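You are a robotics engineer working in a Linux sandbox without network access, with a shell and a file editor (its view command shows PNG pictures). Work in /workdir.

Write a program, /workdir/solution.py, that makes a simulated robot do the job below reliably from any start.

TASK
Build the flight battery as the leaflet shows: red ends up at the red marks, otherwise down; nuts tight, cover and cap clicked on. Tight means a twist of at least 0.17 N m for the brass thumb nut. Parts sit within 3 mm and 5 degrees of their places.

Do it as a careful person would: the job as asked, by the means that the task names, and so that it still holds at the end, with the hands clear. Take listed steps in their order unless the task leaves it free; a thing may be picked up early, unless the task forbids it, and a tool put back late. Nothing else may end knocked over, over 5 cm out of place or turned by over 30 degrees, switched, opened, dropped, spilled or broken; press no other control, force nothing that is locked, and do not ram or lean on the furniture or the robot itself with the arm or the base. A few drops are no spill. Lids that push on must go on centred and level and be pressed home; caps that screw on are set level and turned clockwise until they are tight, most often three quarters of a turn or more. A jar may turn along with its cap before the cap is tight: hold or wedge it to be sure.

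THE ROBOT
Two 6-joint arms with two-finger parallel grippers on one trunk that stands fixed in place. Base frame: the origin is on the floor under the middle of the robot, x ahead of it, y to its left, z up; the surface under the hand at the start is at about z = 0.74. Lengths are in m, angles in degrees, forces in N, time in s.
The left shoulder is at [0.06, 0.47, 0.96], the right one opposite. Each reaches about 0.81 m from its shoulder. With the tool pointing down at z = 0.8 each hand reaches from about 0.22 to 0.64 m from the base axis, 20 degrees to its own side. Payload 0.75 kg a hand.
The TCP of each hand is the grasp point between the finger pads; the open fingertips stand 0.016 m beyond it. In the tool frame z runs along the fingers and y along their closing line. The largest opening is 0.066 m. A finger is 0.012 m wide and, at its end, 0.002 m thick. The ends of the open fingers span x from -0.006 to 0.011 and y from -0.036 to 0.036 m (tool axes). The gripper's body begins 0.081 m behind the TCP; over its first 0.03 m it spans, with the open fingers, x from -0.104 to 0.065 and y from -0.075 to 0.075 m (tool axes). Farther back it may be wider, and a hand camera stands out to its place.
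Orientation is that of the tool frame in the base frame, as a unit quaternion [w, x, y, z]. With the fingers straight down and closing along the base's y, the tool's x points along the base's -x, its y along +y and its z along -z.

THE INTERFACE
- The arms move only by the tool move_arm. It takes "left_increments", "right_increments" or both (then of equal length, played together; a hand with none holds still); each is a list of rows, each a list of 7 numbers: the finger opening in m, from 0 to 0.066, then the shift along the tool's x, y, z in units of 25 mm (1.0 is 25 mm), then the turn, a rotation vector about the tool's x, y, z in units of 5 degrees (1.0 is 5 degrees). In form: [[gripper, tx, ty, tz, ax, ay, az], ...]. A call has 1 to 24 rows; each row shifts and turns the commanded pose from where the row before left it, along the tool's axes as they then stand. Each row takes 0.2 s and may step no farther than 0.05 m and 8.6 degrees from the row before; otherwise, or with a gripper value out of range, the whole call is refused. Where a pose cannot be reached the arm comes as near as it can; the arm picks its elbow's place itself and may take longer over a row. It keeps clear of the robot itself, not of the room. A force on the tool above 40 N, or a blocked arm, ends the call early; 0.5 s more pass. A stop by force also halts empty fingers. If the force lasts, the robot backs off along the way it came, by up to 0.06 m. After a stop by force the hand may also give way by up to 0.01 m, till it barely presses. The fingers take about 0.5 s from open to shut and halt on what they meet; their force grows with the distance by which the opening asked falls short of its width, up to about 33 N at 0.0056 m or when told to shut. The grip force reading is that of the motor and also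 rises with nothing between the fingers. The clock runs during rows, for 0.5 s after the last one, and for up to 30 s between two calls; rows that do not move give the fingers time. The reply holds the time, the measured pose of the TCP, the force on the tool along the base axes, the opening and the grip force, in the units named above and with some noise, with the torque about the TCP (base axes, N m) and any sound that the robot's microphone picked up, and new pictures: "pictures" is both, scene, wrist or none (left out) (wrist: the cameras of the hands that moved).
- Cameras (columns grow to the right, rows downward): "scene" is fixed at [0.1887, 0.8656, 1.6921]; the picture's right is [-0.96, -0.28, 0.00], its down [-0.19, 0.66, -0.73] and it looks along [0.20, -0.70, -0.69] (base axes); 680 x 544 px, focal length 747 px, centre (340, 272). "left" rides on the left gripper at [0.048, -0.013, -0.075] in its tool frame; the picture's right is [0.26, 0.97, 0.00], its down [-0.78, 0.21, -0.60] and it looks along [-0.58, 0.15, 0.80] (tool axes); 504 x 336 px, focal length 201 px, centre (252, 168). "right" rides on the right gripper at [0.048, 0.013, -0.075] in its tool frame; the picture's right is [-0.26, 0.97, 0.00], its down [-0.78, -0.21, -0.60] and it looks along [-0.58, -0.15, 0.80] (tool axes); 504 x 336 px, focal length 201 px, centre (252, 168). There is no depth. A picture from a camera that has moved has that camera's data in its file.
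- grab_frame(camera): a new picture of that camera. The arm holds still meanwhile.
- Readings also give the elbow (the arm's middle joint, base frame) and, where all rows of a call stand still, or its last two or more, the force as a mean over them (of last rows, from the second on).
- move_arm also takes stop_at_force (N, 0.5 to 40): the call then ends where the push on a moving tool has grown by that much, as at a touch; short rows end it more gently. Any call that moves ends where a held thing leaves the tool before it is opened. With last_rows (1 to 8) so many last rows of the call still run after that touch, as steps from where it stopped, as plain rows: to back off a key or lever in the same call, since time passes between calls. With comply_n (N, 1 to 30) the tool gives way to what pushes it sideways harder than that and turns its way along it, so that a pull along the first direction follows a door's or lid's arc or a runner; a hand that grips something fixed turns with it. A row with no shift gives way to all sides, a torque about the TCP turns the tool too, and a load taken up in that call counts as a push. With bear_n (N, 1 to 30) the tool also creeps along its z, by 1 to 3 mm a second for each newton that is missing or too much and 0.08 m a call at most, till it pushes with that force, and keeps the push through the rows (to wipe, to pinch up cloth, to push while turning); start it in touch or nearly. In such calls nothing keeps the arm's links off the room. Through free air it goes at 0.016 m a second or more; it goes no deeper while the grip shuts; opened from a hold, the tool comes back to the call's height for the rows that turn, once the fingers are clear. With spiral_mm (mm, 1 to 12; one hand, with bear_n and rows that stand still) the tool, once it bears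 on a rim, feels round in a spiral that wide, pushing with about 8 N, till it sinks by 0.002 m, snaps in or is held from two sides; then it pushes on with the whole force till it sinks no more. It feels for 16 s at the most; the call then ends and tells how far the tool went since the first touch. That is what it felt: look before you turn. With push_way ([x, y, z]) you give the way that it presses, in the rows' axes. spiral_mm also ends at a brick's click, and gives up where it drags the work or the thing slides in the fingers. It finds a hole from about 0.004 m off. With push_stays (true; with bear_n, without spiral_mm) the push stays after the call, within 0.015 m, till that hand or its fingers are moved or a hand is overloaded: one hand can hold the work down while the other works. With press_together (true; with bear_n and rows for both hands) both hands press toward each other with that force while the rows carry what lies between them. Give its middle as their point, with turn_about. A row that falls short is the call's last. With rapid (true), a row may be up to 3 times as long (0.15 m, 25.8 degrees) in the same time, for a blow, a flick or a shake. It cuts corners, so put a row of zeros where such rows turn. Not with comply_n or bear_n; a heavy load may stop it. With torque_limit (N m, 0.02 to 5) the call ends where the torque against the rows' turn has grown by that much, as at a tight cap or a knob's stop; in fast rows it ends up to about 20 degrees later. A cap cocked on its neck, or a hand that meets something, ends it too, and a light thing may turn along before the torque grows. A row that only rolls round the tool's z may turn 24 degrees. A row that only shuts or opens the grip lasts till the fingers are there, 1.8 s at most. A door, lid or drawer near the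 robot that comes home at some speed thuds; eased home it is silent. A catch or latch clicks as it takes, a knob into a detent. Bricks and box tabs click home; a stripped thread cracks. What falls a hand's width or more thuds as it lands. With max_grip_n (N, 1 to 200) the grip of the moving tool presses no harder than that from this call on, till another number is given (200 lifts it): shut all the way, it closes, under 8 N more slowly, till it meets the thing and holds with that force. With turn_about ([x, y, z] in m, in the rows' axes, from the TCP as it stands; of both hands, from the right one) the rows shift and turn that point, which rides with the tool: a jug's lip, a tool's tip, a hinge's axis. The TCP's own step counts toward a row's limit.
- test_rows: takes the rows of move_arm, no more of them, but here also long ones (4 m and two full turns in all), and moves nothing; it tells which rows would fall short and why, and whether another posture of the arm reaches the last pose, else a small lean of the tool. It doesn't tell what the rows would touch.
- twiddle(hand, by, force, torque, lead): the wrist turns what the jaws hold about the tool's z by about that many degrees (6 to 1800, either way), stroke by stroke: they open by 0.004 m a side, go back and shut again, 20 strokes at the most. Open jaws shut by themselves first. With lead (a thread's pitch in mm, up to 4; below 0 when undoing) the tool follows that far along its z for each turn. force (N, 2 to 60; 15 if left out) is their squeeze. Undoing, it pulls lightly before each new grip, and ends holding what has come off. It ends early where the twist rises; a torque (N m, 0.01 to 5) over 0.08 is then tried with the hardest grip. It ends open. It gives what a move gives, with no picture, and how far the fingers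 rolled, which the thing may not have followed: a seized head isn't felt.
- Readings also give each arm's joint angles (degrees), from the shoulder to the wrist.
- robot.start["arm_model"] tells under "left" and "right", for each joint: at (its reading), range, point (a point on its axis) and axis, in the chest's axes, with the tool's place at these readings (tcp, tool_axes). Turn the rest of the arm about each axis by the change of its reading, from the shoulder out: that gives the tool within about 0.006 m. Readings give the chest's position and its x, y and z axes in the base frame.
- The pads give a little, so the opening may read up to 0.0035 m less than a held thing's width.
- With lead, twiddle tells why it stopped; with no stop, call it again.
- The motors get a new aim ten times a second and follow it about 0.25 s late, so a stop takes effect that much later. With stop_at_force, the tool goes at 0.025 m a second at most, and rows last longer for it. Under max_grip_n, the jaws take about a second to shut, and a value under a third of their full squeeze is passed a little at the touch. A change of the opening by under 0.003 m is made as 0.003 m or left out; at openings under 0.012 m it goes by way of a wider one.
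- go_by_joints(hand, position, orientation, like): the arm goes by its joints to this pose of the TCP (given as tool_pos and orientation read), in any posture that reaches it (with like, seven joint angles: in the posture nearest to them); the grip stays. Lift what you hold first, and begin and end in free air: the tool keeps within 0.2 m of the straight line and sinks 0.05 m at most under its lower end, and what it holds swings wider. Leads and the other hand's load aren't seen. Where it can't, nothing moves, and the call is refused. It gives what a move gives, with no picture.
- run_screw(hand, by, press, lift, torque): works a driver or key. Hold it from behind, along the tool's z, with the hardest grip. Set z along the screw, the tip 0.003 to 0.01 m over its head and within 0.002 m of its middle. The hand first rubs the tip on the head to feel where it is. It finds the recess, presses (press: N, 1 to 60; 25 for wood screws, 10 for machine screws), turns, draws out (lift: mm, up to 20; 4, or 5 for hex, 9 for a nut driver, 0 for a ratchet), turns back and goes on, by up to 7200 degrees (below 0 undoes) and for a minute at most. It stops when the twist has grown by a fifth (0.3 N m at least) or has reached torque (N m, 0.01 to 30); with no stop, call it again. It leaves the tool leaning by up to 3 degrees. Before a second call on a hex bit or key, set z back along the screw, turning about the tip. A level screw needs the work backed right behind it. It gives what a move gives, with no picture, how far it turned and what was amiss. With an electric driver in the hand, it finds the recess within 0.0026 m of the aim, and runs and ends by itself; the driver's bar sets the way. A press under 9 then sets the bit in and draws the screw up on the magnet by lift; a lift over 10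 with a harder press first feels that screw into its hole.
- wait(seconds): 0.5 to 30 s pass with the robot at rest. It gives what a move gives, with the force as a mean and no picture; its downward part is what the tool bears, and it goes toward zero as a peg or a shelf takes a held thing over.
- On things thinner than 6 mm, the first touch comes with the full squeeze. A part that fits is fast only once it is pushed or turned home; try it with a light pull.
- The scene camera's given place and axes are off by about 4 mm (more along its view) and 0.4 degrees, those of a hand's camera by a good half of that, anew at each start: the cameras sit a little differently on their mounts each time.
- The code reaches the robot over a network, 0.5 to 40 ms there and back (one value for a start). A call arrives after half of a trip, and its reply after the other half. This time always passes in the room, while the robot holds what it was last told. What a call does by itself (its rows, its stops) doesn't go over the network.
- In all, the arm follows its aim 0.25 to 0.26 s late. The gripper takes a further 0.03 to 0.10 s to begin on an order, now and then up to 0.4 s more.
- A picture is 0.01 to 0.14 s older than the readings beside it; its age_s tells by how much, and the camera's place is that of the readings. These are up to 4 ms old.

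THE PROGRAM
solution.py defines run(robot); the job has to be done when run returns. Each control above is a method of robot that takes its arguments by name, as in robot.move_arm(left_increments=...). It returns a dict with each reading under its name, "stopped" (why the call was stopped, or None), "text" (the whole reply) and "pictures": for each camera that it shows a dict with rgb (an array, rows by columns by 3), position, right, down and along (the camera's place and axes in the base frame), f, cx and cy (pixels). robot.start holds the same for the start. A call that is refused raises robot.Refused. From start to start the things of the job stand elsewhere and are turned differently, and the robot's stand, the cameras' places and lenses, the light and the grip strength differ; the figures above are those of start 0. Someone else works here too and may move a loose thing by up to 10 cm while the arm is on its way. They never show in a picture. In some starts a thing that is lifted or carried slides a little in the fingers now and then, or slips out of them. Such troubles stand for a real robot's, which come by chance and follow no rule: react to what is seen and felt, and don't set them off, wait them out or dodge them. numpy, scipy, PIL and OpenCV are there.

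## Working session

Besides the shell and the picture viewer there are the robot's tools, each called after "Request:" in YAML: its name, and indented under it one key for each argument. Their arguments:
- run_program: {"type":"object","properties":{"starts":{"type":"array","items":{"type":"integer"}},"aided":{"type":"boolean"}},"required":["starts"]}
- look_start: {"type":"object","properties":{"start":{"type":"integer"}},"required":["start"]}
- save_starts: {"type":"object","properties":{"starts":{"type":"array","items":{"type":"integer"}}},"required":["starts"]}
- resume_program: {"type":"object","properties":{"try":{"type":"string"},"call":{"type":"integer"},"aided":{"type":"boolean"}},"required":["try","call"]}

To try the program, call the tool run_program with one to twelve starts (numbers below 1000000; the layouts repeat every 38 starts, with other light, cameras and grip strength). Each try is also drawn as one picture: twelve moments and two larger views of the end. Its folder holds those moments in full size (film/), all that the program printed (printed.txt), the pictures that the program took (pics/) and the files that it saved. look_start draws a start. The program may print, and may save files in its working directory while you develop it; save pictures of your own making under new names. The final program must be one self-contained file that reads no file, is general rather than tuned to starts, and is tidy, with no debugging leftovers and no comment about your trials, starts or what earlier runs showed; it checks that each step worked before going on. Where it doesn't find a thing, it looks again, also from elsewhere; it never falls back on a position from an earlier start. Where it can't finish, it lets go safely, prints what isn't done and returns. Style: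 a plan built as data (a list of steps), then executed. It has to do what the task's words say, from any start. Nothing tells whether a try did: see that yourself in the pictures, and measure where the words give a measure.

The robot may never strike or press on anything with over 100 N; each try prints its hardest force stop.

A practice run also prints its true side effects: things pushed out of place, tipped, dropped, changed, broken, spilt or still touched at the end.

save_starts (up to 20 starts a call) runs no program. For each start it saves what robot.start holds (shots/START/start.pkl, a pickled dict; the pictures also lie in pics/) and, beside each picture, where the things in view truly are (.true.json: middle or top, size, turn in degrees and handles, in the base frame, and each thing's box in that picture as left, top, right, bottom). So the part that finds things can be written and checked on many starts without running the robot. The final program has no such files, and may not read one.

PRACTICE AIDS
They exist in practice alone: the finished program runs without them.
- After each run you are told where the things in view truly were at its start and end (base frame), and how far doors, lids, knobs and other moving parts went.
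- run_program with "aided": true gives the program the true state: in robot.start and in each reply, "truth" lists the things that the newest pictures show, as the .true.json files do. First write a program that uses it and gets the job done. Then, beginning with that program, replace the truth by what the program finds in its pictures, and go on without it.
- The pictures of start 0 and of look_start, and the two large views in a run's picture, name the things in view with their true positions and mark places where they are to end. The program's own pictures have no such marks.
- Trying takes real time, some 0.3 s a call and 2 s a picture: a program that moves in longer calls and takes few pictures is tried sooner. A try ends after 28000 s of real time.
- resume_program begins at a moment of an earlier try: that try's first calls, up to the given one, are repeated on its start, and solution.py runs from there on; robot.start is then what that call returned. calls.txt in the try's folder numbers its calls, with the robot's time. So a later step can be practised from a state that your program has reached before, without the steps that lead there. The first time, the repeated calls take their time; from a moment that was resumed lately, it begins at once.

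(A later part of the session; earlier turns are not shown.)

Request:
run_program:
  starts: [297,298,299,300,301,302,303,304,305,306,307,308]

```text
start 297: the program ran to its end; ended at 1626 s after 918 calls; force stops 0; side effects: none; picture: runs/070_start297/film.png
truly, at the start (base frame, m): round cell middle [0.365, 0.228, 0.781], turned 117.0 degrees; round cell middle [0.41, 0.251, 0.781], turned 117.0 degrees; round cell middle [0.388, 0.184, 0.781], turned 117.0 degrees; round cell middle [0.433, 0.206, 0.781], turned 117.0 degrees; round cell middle [0.411, 0.139, 0.781], turned 117.0 degrees; round cell middle [0.455, 0.162, 0.781], turned 117.0 degrees; round cell middle [0.433, 0.095, 0.781], turned 117.0 degrees; round cell middle [0.478, 0.117, 0.781], turned 117.0 degrees; link frame middle [0.613, 0.182, 0.748], turned -96.0 degrees; copper link middle [0.387, -0.075, 0.746], turned -57.0 degrees; copper link middle [0.379, -0.219, 0.746], turned -118.0 degrees; copper link middle [0.477, -0.198, 0.746], turned -76.0 degrees; copper link middle [0.426, -0.316, 0.746], turned -110.0 degrees; balance board middle [0.547, -0.238, 0.756], turned -91.0 degrees; brass thumb nut middle [0.545, -0.377, 0.747], turned -79.0 degrees; brass thumb nut middle [0.623, -0.366, 0.747], turned -99.0 degrees
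truly, at the end (base frame, m): battery cover middle [0.574, -0.031, 0.822], turned -91.0 degrees; connector cap middle [0.575, -0.03, 0.87], turned -97.0 degrees; cell holder middle [0.422, 0.173, 0.751], turned -63.0 degrees; thumb nut middle [0.47, -0.478, 0.749], turned -90.0 degrees; thumb nut middle [0.528, -0.478, 0.749], turned -90.0 degrees; thumb nut middle [0.47, -0.535, 0.749], turned -90.0 degrees; thumb nut middle [0.528, -0.535, 0.749], turned -90.0 degrees; stub aerial middle [0.59, -0.475, 0.761], turned -90.0 degrees; nose camera middle [0.586, -0.535, 0.752], turned -90.0 degrees; motor arm middle [0.47, -0.642, 0.754], turned -90.0 degrees; small battery middle [0.655, -0.505, 0.753], turned -90.0 degrees; battery base middle [0.574, -0.031, 0.799], turned -90.0 degrees; scrap tray middle [0.655, 0.525, 0.754], turned -90.0 degrees

start 298: the program ran to its end; ended at 1802 s after 1006 calls; force stops 0; side effects: none; picture: runs/070_start298/film.png
truly, at the start (base frame, m): round cell middle [0.446, 0.212, 0.781], turned 77.0 degrees; round cell middle [0.494, 0.201, 0.781], turned 77.0 degrees; round cell middle [0.435, 0.163, 0.781], turned 77.0 degrees; round cell middle [0.483, 0.152, 0.781], turned 77.0 degrees; round cell middle [0.423, 0.115, 0.781], turned 77.0 degrees; round cell middle [0.472, 0.103, 0.781], turned 77.0 degrees; round cell middle [0.412, 0.066, 0.781], turned 77.0 degrees; round cell middle [0.461, 0.055, 0.781], turned 77.0 degrees; link frame middle [0.659, 0.152, 0.748], turned -88.0 degrees; copper link middle [0.387, -0.083, 0.746], turned -98.0 degrees; copper link middle [0.431, -0.217, 0.746], turned -69.0 degrees; copper link middle [0.386, -0.286, 0.746], turned -117.0 degrees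; copper link middle [0.545, -0.383, 0.746], turned -63.0 degrees; balance board middle [0.557, -0.255, 0.756], turned -83.0 degrees; brass thumb nut middle [0.472, -0.404, 0.747], turned -120.0 degrees; brass thumb nut middle [0.622, -0.356, 0.747], turned -101.0 degrees
truly, at the end (base frame, m): battery cover middle [0.575, -0.031, 0.822], turned -90.0 degrees; connector cap middle [0.575, -0.03, 0.87], turned -97.0 degrees; thumb nut middle [0.47, -0.478, 0.749], turned -90.0 degrees; cell holder middle [0.453, 0.133, 0.751], turned -103.0 degrees; thumb nut middle [0.528, -0.478, 0.749], turned -90.0 degrees; thumb nut middle [0.47, -0.535, 0.749], turned -90.0 degrees; thumb nut middle [0.528, -0.535, 0.749], turned -90.0 degrees; stub aerial middle [0.59, -0.475, 0.761], turned -90.0 degrees; nose camera middle [0.586, -0.535, 0.752], turned -90.0 degrees; motor arm middle [0.47, -0.642, 0.754], turned -90.0 degrees; small battery middle [0.655, -0.505, 0.753], turned -90.0 degrees; battery base middle [0.575, -0.031, 0.799], turned -90.0 degrees
right thumb nut: the nut slipped out of the fingers

start 299: the program ran to its end; ended at 1682 s after 948 calls; force stops 0; side effects: none; picture: runs/070_start299/film.png
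truly, at the start (base frame, m): round cell middle [0.396, 0.188, 0.781], turned 104.0 degrees; round cell middle [0.445, 0.2, 0.781], turned 104.0 degrees; round cell middle [0.408, 0.14, 0.781], turned 104.0 degrees; round cell middle [0.457, 0.152, 0.781], turned 104.0 degrees; round cell middle [0.42, 0.091, 0.781], turned 104.0 degrees; round cell middle [0.469, 0.103, 0.781], turned 104.0 degrees; round cell middle [0.432, 0.043, 0.781], turned 104.0 degrees; round cell middle [0.481, 0.055, 0.781], turned 104.0 degrees; link frame middle [0.592, 0.241, 0.748], turned -95.0 degrees; copper link middle [0.408, -0.094, 0.746], turned -110.0 degrees; copper link middle [0.365, -0.207, 0.746], turned -62.0 degrees; copper link middle [0.411, -0.273, 0.746], turned -65.0 degrees; copper link middle [0.443, -0.319, 0.746], turned -110.0 degrees; balance board middle [0.545, -0.235, 0.756], turned -94.0 degrees; brass thumb nut middle [0.475, -0.387, 0.747], turned -64.0 degrees; brass thumb nut middle [0.742, -0.381, 0.747], turned -53.0 degrees
truly, at the end (base frame, m): battery cover middle [0.575, -0.031, 0.822], turned -90.0 degrees; connector cap middle [0.575, -0.03, 0.87], turned 11.0 degrees; thumb nut middle [0.47, -0.478, 0.749], turned -90.0 degrees; cell holder middle [0.438, 0.122, 0.751], turned -76.0 degrees; thumb nut middle [0.528, -0.478, 0.749], turned -90.0 degrees; thumb nut middle [0.47, -0.535, 0.749], turned -90.0 degrees; thumb nut middle [0.528, -0.535, 0.749], turned -90.0 degrees; stub aerial middle [0.59, -0.475, 0.761], turned -90.0 degrees; nose camera middle [0.586, -0.535, 0.752], turned -90.0 degrees; motor arm middle [0.47, -0.642, 0.754], turned -90.0 degrees; small battery middle [0.655, -0.505, 0.753], turned -90.0 degrees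; battery base middle [0.575, -0.031, 0.799], turned -90.0 degrees; scrap tray middle [0.655, 0.525, 0.754], turned -90.0 degrees; motor arm middle [0.528, -0.642, 0.754], turned -90.0 degrees

start 300: the program ran to its end; ended at 1633 s after 947 calls; force stops 0; side effects: none; picture: runs/070_start300/film.png
truly, at the start (base frame, m): round cell middle [0.482, 0.297, 0.781], turned 104.0 degrees; round cell middle [0.531, 0.309, 0.781], turned 104.0 degrees; round cell middle [0.494, 0.248, 0.781], turned 104.0 degrees; round cell middle [0.543, 0.26, 0.781], turned 104.0 degrees; round cell middle [0.506, 0.2, 0.781], turned 104.0 degrees; round cell middle [0.555, 0.212, 0.781], turned 104.0 degrees; round cell middle [0.518, 0.151, 0.781], turned 104.0 degrees; round cell middle [0.567, 0.163, 0.781], turned 104.0 degrees; link frame middle [0.668, 0.141, 0.748], turned -94.0 degrees; copper link middle [0.37, -0.121, 0.746], turned -66.0 degrees; copper link middle [0.457, -0.159, 0.746], turned -100.0 degrees; copper link middle [0.348, -0.25, 0.746], turned -101.0 degrees; copper link middle [0.465, -0.373, 0.746], turned -91.0 degrees; balance board middle [0.564, -0.236, 0.756], turned -82.0 degrees; brass thumb nut middle [0.565, -0.35, 0.747], turned -84.0 degrees; brass thumb nut middle [0.594, -0.397, 0.747], turned -63.0 degrees
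truly, at the end (base frame, m): battery cover middle [0.574, -0.031, 0.822], turned -91.0 degrees; connector cap middle [0.574, -0.03, 0.87], turned -102.0 degrees; thumb nut middle [0.47, -0.478, 0.749], turned -90.0 degrees; cell holder middle [0.525, 0.23, 0.751], turned -76.0 degrees; thumb nut middle [0.528, -0.478, 0.749], turned -90.0 degrees; thumb nut middle [0.47, -0.535, 0.749], turned -90.0 degrees; thumb nut middle [0.528, -0.535, 0.749], turned -90.0 degrees; stub aerial middle [0.59, -0.475, 0.761], turned -90.0 degrees; nose camera middle [0.586, -0.535, 0.752], turned -90.0 degrees; motor arm middle [0.47, -0.642, 0.754], turned -90.0 degrees; small battery middle [0.655, -0.505, 0.753], turned -90.0 degrees; battery base middle [0.574, -0.031, 0.799], turned -90.0 degrees; scrap tray middle [0.655, 0.525, 0.754], turned -90.0 degrees

start 301: the program ran to its end; ended at 1687 s after 951 calls; force stops 0; side effects: none; picture: runs/070_start301/film.png
truly, at the start (base frame, m): round cell middle [0.424, 0.248, 0.781], turned 89.0 degrees; round cell middle [0.474, 0.247, 0.781], turned 89.0 degrees; round cell middle [0.423, 0.198, 0.781], turned 89.0 degrees; round cell middle [0.473, 0.197, 0.781], turned 89.0 degrees; round cell middle [0.422, 0.148, 0.781], turned 89.0 degrees; round cell middle [0.472, 0.147, 0.781], turned 89.0 degrees; round cell middle [0.421, 0.098, 0.781], turned 89.0 degrees; round cell middle [0.471, 0.097, 0.781], turned 89.0 degrees; link frame middle [0.602, 0.19, 0.748], turned -81.0 degrees; copper link middle [0.392, -0.063, 0.746], turned -58.0 degrees; copper link middle [0.421, -0.182, 0.746], turned -68.0 degrees; copper link middle [0.38, -0.284, 0.746], turned -74.0 degrees; copper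 link middle [0.494, -0.211, 0.746], turned -94.0 degrees; balance board middle [0.568, -0.256, 0.756], turned -97.0 degrees; brass thumb nut middle [0.463, -0.392, 0.747], turned -103.0 degrees; brass thumb nut middle [0.733, -0.382, 0.747], turned -99.0 degrees
truly, at the end (base frame, m): battery cover middle [0.575, -0.03, 0.822], turned -90.0 degrees; connector cap middle [0.575, -0.03, 0.87], turned 30.0 degrees; cell holder middle [0.447, 0.173, 0.751], turned -91.0 degrees; thumb nut middle [0.47, -0.478, 0.749], turned -90.0 degrees; thumb nut middle [0.528, -0.478, 0.749], turned -90.0 degrees; thumb nut middle [0.47, -0.535, 0.749], turned -90.0 degrees; thumb nut middle [0.528, -0.535, 0.749], turned -90.0 degrees; stub aerial middle [0.59, -0.475, 0.761], turned -90.0 degrees; nose camera middle [0.587, -0.535, 0.752], turned -90.0 degrees; motor arm middle [0.47, -0.641, 0.754], turned -90.0 degrees; small battery middle [0.655, -0.505, 0.753], turned -90.0 degrees; battery base middle [0.575, -0.03, 0.799], turned -90.0 degrees; scrap tray middle [0.655, 0.525, 0.754], turned -90.0 degrees

start 302: the program ran to its end; ended at 1688 s after 955 calls; force stops 0; side effects: none; picture: runs/070_start302/film.png
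truly, at the start (base frame, m): round cell middle [0.462, 0.295, 0.781], turned 104.0 degrees; round cell middle [0.511, 0.307, 0.781], turned 104.0 degrees; round cell middle [0.474, 0.246, 0.781], turned 104.0 degrees; round cell middle [0.522, 0.258, 0.781], turned 104.0 degrees; round cell middle [0.485, 0.198, 0.781], turned 104.0 degrees; round cell middle [0.534, 0.21, 0.781], turned 104.0 degrees; round cell middle [0.497, 0.149, 0.781], turned 104.0 degrees; round cell middle [0.546, 0.161, 0.781], turned 104.0 degrees; link frame middle [0.642, 0.176, 0.748], turned -99.0 degrees; copper link middle [0.477, -0.196, 0.746], turned -91.0 degrees; copper link middle [0.355, -0.143, 0.746], turned -73.0 degrees; copper link middle [0.427, -0.244, 0.746], turned -81.0 degrees; copper link middle [0.341, -0.202, 0.746], turned -90.0 degrees; balance board middle [0.56, -0.239, 0.756], turned -88.0 degrees; brass thumb nut middle [0.542, -0.394, 0.747], turned -72.0 degrees; brass thumb nut middle [0.604, -0.399, 0.747], turned -97.0 degrees
truly, at the end (base frame, m): battery cover middle [0.574, -0.031, 0.822], turned -90.0 degrees; connector cap middle [0.575, -0.03, 0.87], turned -76.0 degrees; thumb nut middle [0.47, -0.478, 0.749], turned -90.0 degrees; cell holder middle [0.504, 0.228, 0.751], turned -76.0 degrees; thumb nut middle [0.528, -0.478, 0.749], turned -90.0 degrees; thumb nut middle [0.47, -0.535, 0.749], turned -90.0 degrees; thumb nut middle [0.528, -0.535, 0.749], turned -90.0 degrees; stub aerial middle [0.59, -0.475, 0.761], turned -90.0 degrees; nose camera middle [0.586, -0.535, 0.752], turned -90.0 degrees; motor arm middle [0.47, -0.642, 0.754], turned -90.0 degrees; small battery middle [0.655, -0.505, 0.753], turned -90.0 degrees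; battery base middle [0.574, -0.031, 0.799], turned -90.0 degrees; scrap tray middle [0.655, 0.525, 0.754], turned -90.0 degrees
copper link 1: the link is not where it was

start 303: the program ran to its end; ended at 1670 s after 967 calls; force stops 0; side effects: none; picture: runs/070_start303/film.png
truly, at the start (base frame, m): round cell middle [0.509, 0.266, 0.781], turned 60.0 degrees; round cell middle [0.552, 0.241, 0.781], turned 60.0 degrees; round cell middle [0.484, 0.223, 0.781], turned 60.0 degrees; round cell middle [0.527, 0.198, 0.781], turned 60.0 degrees; round cell middle [0.459, 0.18, 0.781], turned 60.0 degrees; round cell middle [0.502, 0.155, 0.781], turned 60.0 degrees; round cell middle [0.434, 0.137, 0.781], turned 60.0 degrees; round cell middle [0.477, 0.112, 0.781], turned 60.0 degrees; link frame middle [0.653, 0.212, 0.748], turned -94.0 degrees; copper link middle [0.384, -0.153, 0.746], turned -79.0 degrees; copper link middle [0.39, -0.229, 0.746], turned -102.0 degrees; copper link middle [0.452, -0.256, 0.746], turned -113.0 degrees; copper link middle [0.414, -0.323, 0.746], turned -84.0 degrees; balance board middle [0.546, -0.24, 0.756], turned -96.0 degrees; brass thumb nut middle [0.534, -0.401, 0.747], turned -67.0 degrees; brass thumb nut middle [0.732, -0.295, 0.747], turned -61.0 degrees
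truly, at the end (base frame, m): battery cover middle [0.574, -0.03, 0.822], turned -90.0 degrees; connector cap middle [0.575, -0.03, 0.87], turned -39.0 degrees; thumb nut middle [0.47, -0.478, 0.749], turned -90.0 degrees; cell holder middle [0.493, 0.189, 0.751], turned -120.0 degrees; thumb nut middle [0.528, -0.478, 0.749], turned -90.0 degrees; thumb nut middle [0.47, -0.535, 0.749], turned -90.0 degrees; thumb nut middle [0.528, -0.535, 0.749], turned -90.0 degrees; stub aerial middle [0.59, -0.475, 0.761], turned -90.0 degrees; nose camera middle [0.587, -0.535, 0.752], turned -90.0 degrees; motor arm middle [0.47, -0.641, 0.754], turned -90.0 degrees; small battery middle [0.655, -0.505, 0.753], turned -90.0 degrees; battery base middle [0.574, -0.03, 0.799], turned -90.0 degrees; scrap tray middle [0.655, 0.525, 0.754], turned -90.0 degrees
copper link 1: the link is not where it was

start 304: the program ran to its end; ended at 1621 s after 928 calls; force stops 0; side effects: none; picture: runs/070_start304/film.png
truly, at the start (base frame, m): round cell middle [0.47, 0.285, 0.781], turned 112.0 degrees; round cell middle [0.517, 0.304, 0.781], turned 112.0 degrees; round cell middle [0.489, 0.239, 0.781], turned 112.0 degrees; round cell middle [0.536, 0.257, 0.781], turned 112.0 degrees; round cell middle [0.508, 0.192, 0.781], turned 112.0 degrees; round cell middle [0.554, 0.211, 0.781], turned 112.0 degrees; round cell middle [0.527, 0.146, 0.781], turned 112.0 degrees; round cell middle [0.573, 0.165, 0.781], turned 112.0 degrees; link frame middle [0.654, 0.259, 0.748], turned -97.0 degrees; copper link middle [0.441, -0.114, 0.746], turned -103.0 degrees; copper link middle [0.456, -0.213, 0.746], turned -78.0 degrees; copper link middle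 [0.357, -0.18, 0.746], turned -128.0 degrees; copper link middle [0.404, -0.354, 0.746], turned -99.0 degrees; balance board middle [0.557, -0.256, 0.756], turned -85.0 degrees; brass thumb nut middle [0.487, -0.383, 0.747], turned -71.0 degrees; brass thumb nut middle [0.612, -0.416, 0.747], turned -109.0 degrees
truly, at the end (base frame, m): battery cover middle [0.575, -0.031, 0.822], turned -90.0 degrees; connector cap middle [0.575, -0.031, 0.869], turned -93.0 degrees; thumb nut middle [0.47, -0.478, 0.749], turned -90.0 degrees; cell holder middle [0.522, 0.225, 0.751], turned -68.0 degrees; thumb nut middle [0.47, -0.535, 0.749], turned -90.0 degrees; thumb nut middle [0.528, -0.478, 0.749], turned -90.0 degrees; thumb nut middle [0.528, -0.535, 0.749], turned -90.0 degrees; stub aerial middle [0.59, -0.475, 0.761], turned -90.0 degrees; nose camera middle [0.586, -0.535, 0.752], turned -90.0 degrees; motor arm middle [0.47, -0.642, 0.754], turned -90.0 degrees; small battery middle [0.655, -0.505, 0.753], turned -90.0 degrees; scrap tray middle [0.655, 0.525, 0.754], turned -90.0 degrees; battery base middle [0.575, -0.031, 0.799], turned -90.0 degrees

start 305: the program ran to its end; ended at 1602 s after 897 calls; force stops 0; side effects: none; picture: runs/070_start305/film.png
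truly, at the start (base frame, m): round cell middle [0.399, 0.282, 0.781], turned 128.0 degrees; round cell middle [0.438, 0.313, 0.781], turned 128.0 degrees; round cell middle [0.43, 0.243, 0.781], turned 128.0 degrees; round cell middle [0.469, 0.274, 0.781], turned 128.0 degrees; round cell middle [0.461, 0.204, 0.781], turned 128.0 degrees; round cell middle [0.5, 0.235, 0.781], turned 128.0 degrees; round cell middle [0.492, 0.164, 0.781], turned 128.0 degrees; round cell middle [0.531, 0.195, 0.781], turned 128.0 degrees; link frame middle [0.639, 0.232, 0.748], turned -79.0 degrees; copper link middle [0.476, -0.161, 0.746], turned -74.0 degrees; copper link middle [0.364, -0.182, 0.746], turned -118.0 degrees; copper link middle [0.452, -0.232, 0.746], turned -65.0 degrees; copper link middle [0.397, -0.318, 0.746], turned -87.0 degrees; balance board middle [0.551, -0.258, 0.756], turned -92.0 degrees; brass thumb nut middle [0.542, -0.418, 0.747], turned -93.0 degrees; brass thumb nut middle [0.738, -0.355, 0.747], turned -52.0 degrees
truly, at the end (base frame, m): battery cover middle [0.574, -0.03, 0.822], turned -90.0 degrees; connector cap middle [0.575, -0.03, 0.869], turned -8.0 degrees; cell holder middle [0.465, 0.239, 0.751], turned -52.0 degrees; thumb nut middle [0.47, -0.478, 0.749], turned -90.0 degrees; thumb nut middle [0.528, -0.478, 0.749], turned -90.0 degrees; thumb nut middle [0.47, -0.535, 0.749], turned -90.0 degrees; thumb nut middle [0.528, -0.535, 0.749], turned -90.0 degrees; stub aerial middle [0.59, -0.475, 0.761], turned -90.0 degrees; nose camera middle [0.587, -0.535, 0.752], turned -90.0 degrees; motor arm middle [0.47, -0.641, 0.754], turned -90.0 degrees; small battery middle [0.655, -0.505, 0.753], turned -90.0 degrees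; battery base middle [0.574, -0.03, 0.799], turned -90.0 degrees
copper link 2: the link is not where it was

start 306: the program ran to its end; ended at 1615 s after 930 calls; force stops 0; side effects: none; picture: runs/070_start306/film.png
truly, at the start (base frame, m): round cell middle [0.403, 0.189, 0.781], turned 65.0 degrees; round cell middle [0.449, 0.168, 0.781], turned 65.0 degrees; round cell middle [0.382, 0.144, 0.781], turned 65.0 degrees; round cell middle [0.428, 0.123, 0.781], turned 65.0 degrees; round cell middle [0.361, 0.098, 0.781], turned 65.0 degrees; round cell middle [0.407, 0.077, 0.781], turned 65.0 degrees; round cell middle [0.34, 0.053, 0.781], turned 65.0 degrees; round cell middle [0.386, 0.032, 0.781], turned 65.0 degrees; link frame middle [0.559, 0.229, 0.748], turned -72.0 degrees; copper link middle [0.407, -0.064, 0.746], turned -61.0 degrees; copper link middle [0.457, -0.132, 0.746], turned -71.0 degrees; copper link middle [0.431, -0.231, 0.746], turned -69.0 degrees; copper link middle [0.467, -0.279, 0.746], turned -74.0 degrees; balance board middle [0.559, -0.25, 0.756], turned -94.0 degrees; brass thumb nut middle [0.474, -0.384, 0.747], turned -99.0 degrees; brass thumb nut middle [0.541, -0.4, 0.747], turned -98.0 degrees
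truly, at the end (base frame, m): battery cover middle [0.574, -0.031, 0.822], turned -90.0 degrees; connector cap middle [0.575, -0.03, 0.87], turned -73.0 degrees; thumb nut middle [0.47, -0.478, 0.749], turned -90.0 degrees; cell holder middle [0.395, 0.111, 0.751], turned -115.0 degrees; thumb nut middle [0.528, -0.478, 0.749], turned -90.0 degrees; thumb nut middle [0.47, -0.535, 0.749], turned -90.0 degrees; thumb nut middle [0.528, -0.535, 0.749], turned -90.0 degrees; stub aerial middle [0.59, -0.475, 0.761], turned -90.0 degrees; nose camera middle [0.586, -0.535, 0.752], turned -90.0 degrees; motor arm middle [0.47, -0.642, 0.754], turned -90.0 degrees; small battery middle [0.655, -0.505, 0.753], turned -90.0 degrees; scrap tray middle [0.655, 0.525, 0.754], turned -90.0 degrees; battery base middle [0.574, -0.031, 0.799], turned -90.0 degrees

start 307: the program ran to its end; ended at 1601 s after 884 calls; force stops 0; side effects: none; picture: runs/070_start307/film.png
truly, at the start (base frame, m): round cell middle [0.39, 0.272, 0.781], turned 102.0 degrees; round cell middle [0.439, 0.282, 0.781], turned 102.0 degrees; round cell middle [0.4, 0.223, 0.781], turned 102.0 degrees; round cell middle [0.449, 0.233, 0.781], turned 102.0 degrees; round cell middle [0.411, 0.174, 0.781], turned 102.0 degrees; round cell middle [0.46, 0.184, 0.781], turned 102.0 degrees; round cell middle [0.421, 0.125, 0.781], turned 102.0 degrees; round cell middle [0.47, 0.135, 0.781], turned 102.0 degrees; link frame middle [0.603, 0.268, 0.748], turned -104.0 degrees; copper link middle [0.36, -0.084, 0.746], turned -98.0 degrees; copper link middle [0.383, -0.145, 0.746], turned -103.0 degrees; copper link middle [0.485, -0.185, 0.746], turned -74.0 degrees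; copper link middle [0.486, -0.312, 0.746], turned -112.0 degrees; balance board middle [0.571, -0.257, 0.756], turned -88.0 degrees; brass thumb nut middle [0.421, -0.295, 0.747], turned -75.0 degrees; brass thumb nut middle [0.542, -0.415, 0.747], turned -119.0 degrees
truly, at the end (base frame, m): battery cover middle [0.574, -0.031, 0.822], turned -90.0 degrees; connector cap middle [0.575, -0.03, 0.87], turned -15.0 degrees; cell holder middle [0.43, 0.203, 0.751], turned -78.0 degrees; thumb nut middle [0.47, -0.478, 0.749], turned -90.0 degrees; thumb nut middle [0.528, -0.478, 0.749], turned -90.0 degrees; thumb nut middle [0.47, -0.535, 0.749], turned -90.0 degrees; thumb nut middle [0.528, -0.535, 0.749], turned -90.0 degrees; stub aerial middle [0.59, -0.475, 0.761], turned -90.0 degrees; nose camera middle [0.586, -0.535, 0.752], turned -90.0 degrees; motor arm middle [0.47, -0.642, 0.754], turned -90.0 degrees; small battery middle [0.655, -0.505, 0.753], turned -90.0 degrees; battery base middle [0.574, -0.031, 0.799], turned -90.0 degrees; scrap tray middle [0.655, 0.525, 0.754], turned -90.0 degrees; motor arm middle [0.528, -0.642, 0.754], turned -90.0 degrees
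left thumb nut: the nut is not where it was

start 308: the program ran to its end; ended at 1657 s after 955 calls; force stops 0; side effects: none; picture: runs/070_start308/film.png
truly, at the start (base frame, m): round cell middle [0.424, 0.241, 0.781], turned 61.0 degrees; round cell middle [0.468, 0.218, 0.781], turned 61.0 degrees; round cell middle [0.4, 0.198, 0.781], turned 61.0 degrees; round cell middle [0.444, 0.174, 0.781], turned 61.0 degrees; round cell middle [0.376, 0.154, 0.781], turned 61.0 degrees; round cell middle [0.42, 0.13, 0.781], turned 61.0 degrees; round cell middle [0.352, 0.11, 0.781], turned 61.0 degrees; round cell middle [0.396, 0.086, 0.781], turned 61.0 degrees; link frame middle [0.635, 0.26, 0.748], turned -91.0 degrees; copper link middle [0.425, -0.078, 0.746], turned -94.0 degrees; copper link middle [0.384, -0.12, 0.746], turned -61.0 degrees; copper link middle [0.455, -0.222, 0.746], turned -103.0 degrees; copper link middle [0.381, -0.33, 0.746], turned -59.0 degrees; balance board middle [0.548, -0.242, 0.756], turned -90.0 degrees; brass thumb nut middle [0.467, -0.382, 0.747], turned -100.0 degrees; brass thumb nut middle [0.616, -0.375, 0.747], turned -90.0 degrees
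truly, at the end (base frame, m): battery cover middle [0.574, -0.03, 0.822], turned -90.0 degrees; connector cap middle [0.575, -0.03, 0.87], turned -60.0 degrees; cell holder middle [0.41, 0.164, 0.751], turned -119.0 degrees; thumb nut middle [0.47, -0.478, 0.749], turned -90.0 degrees; thumb nut middle [0.528, -0.478, 0.749], turned -90.0 degrees; thumb nut middle [0.47, -0.535, 0.749], turned -90.0 degrees; thumb nut middle [0.528, -0.535, 0.749], turned -90.0 degrees; stub aerial middle [0.59, -0.475, 0.761], turned -90.0 degrees; nose camera middle [0.587, -0.535, 0.752], turned -90.0 degrees; motor arm middle [0.47, -0.641, 0.754], turned -90.0 degrees; small battery middle [0.655, -0.505, 0.753], turned -90.0 degrees; battery base middle [0.574, -0.03, 0.799], turned -90.0 degrees; scrap tray middle [0.655, 0.525, 0.754], turned -90.0 degrees
```

```bash
cd /workdir; cmp solution.py v/final_070.py; python3 inside.py 070_start297 070_start298 070_start299 070_start300 070_start301 070_start302 070_start303 070_start304 070_start305 070_start306 070_start307 070_start308 && cp v/m.png v/m070.png
```

```text
(no output)
```

View /workdir/v/m070.png

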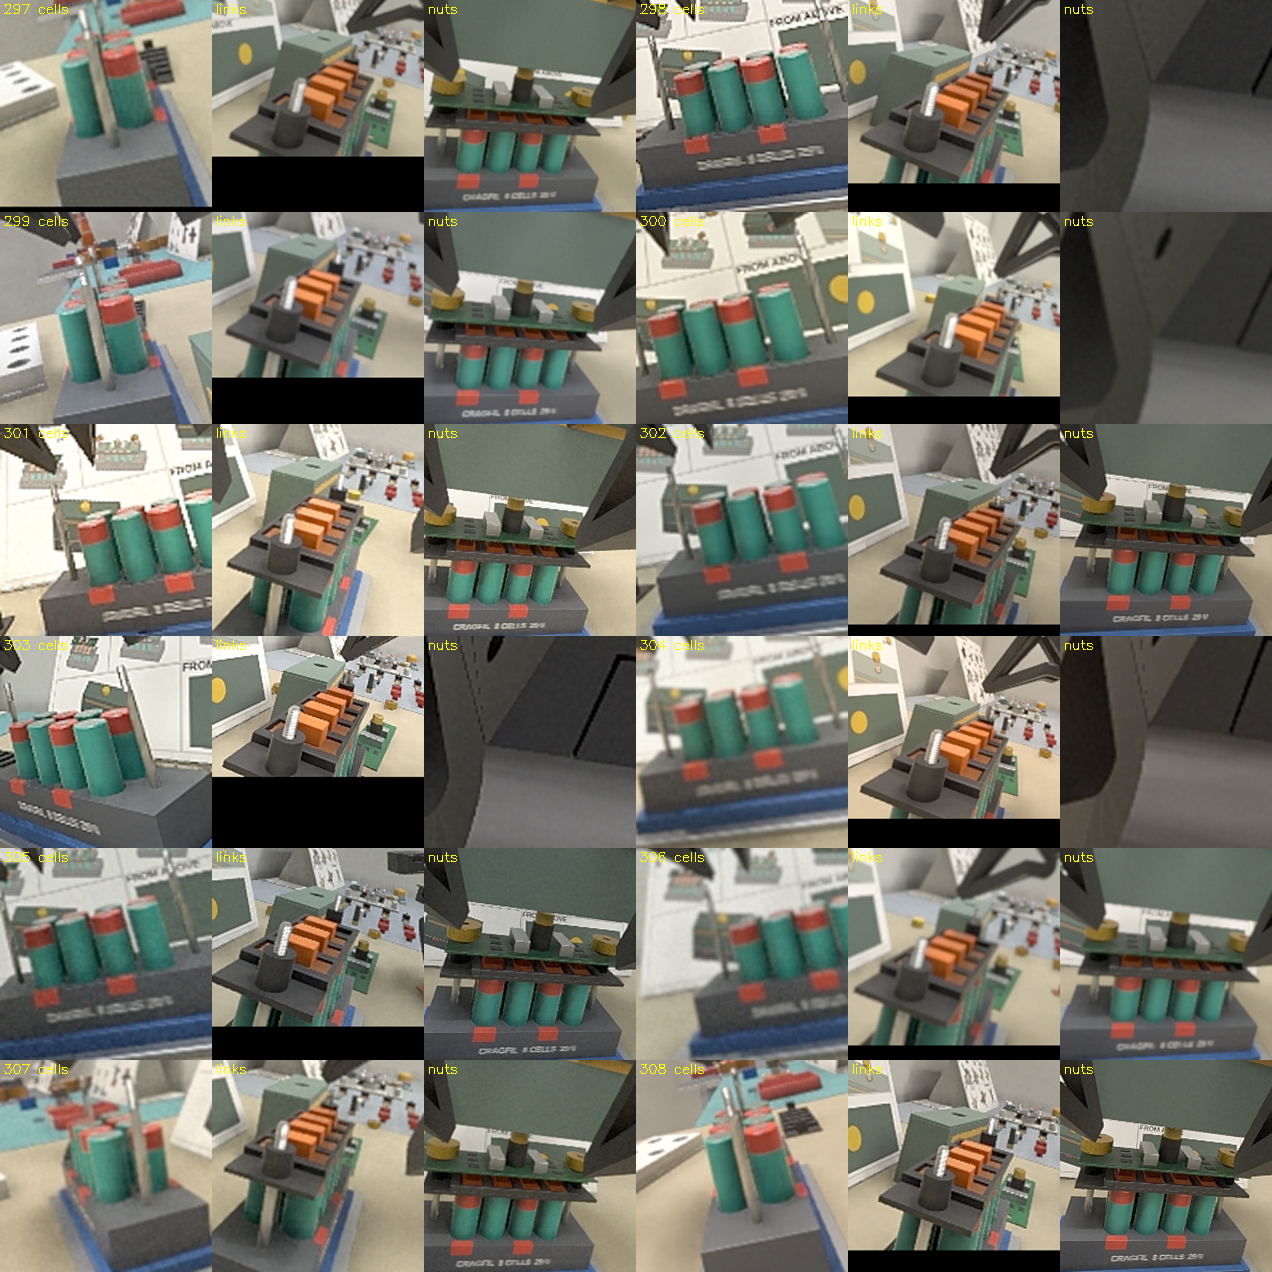

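```bash
cd /workdir && python3 inside2.py 070_start298 070_start300 070_start303 070_start304 && cp v/m.png v/m070b.png
```

```text
(no output)
```

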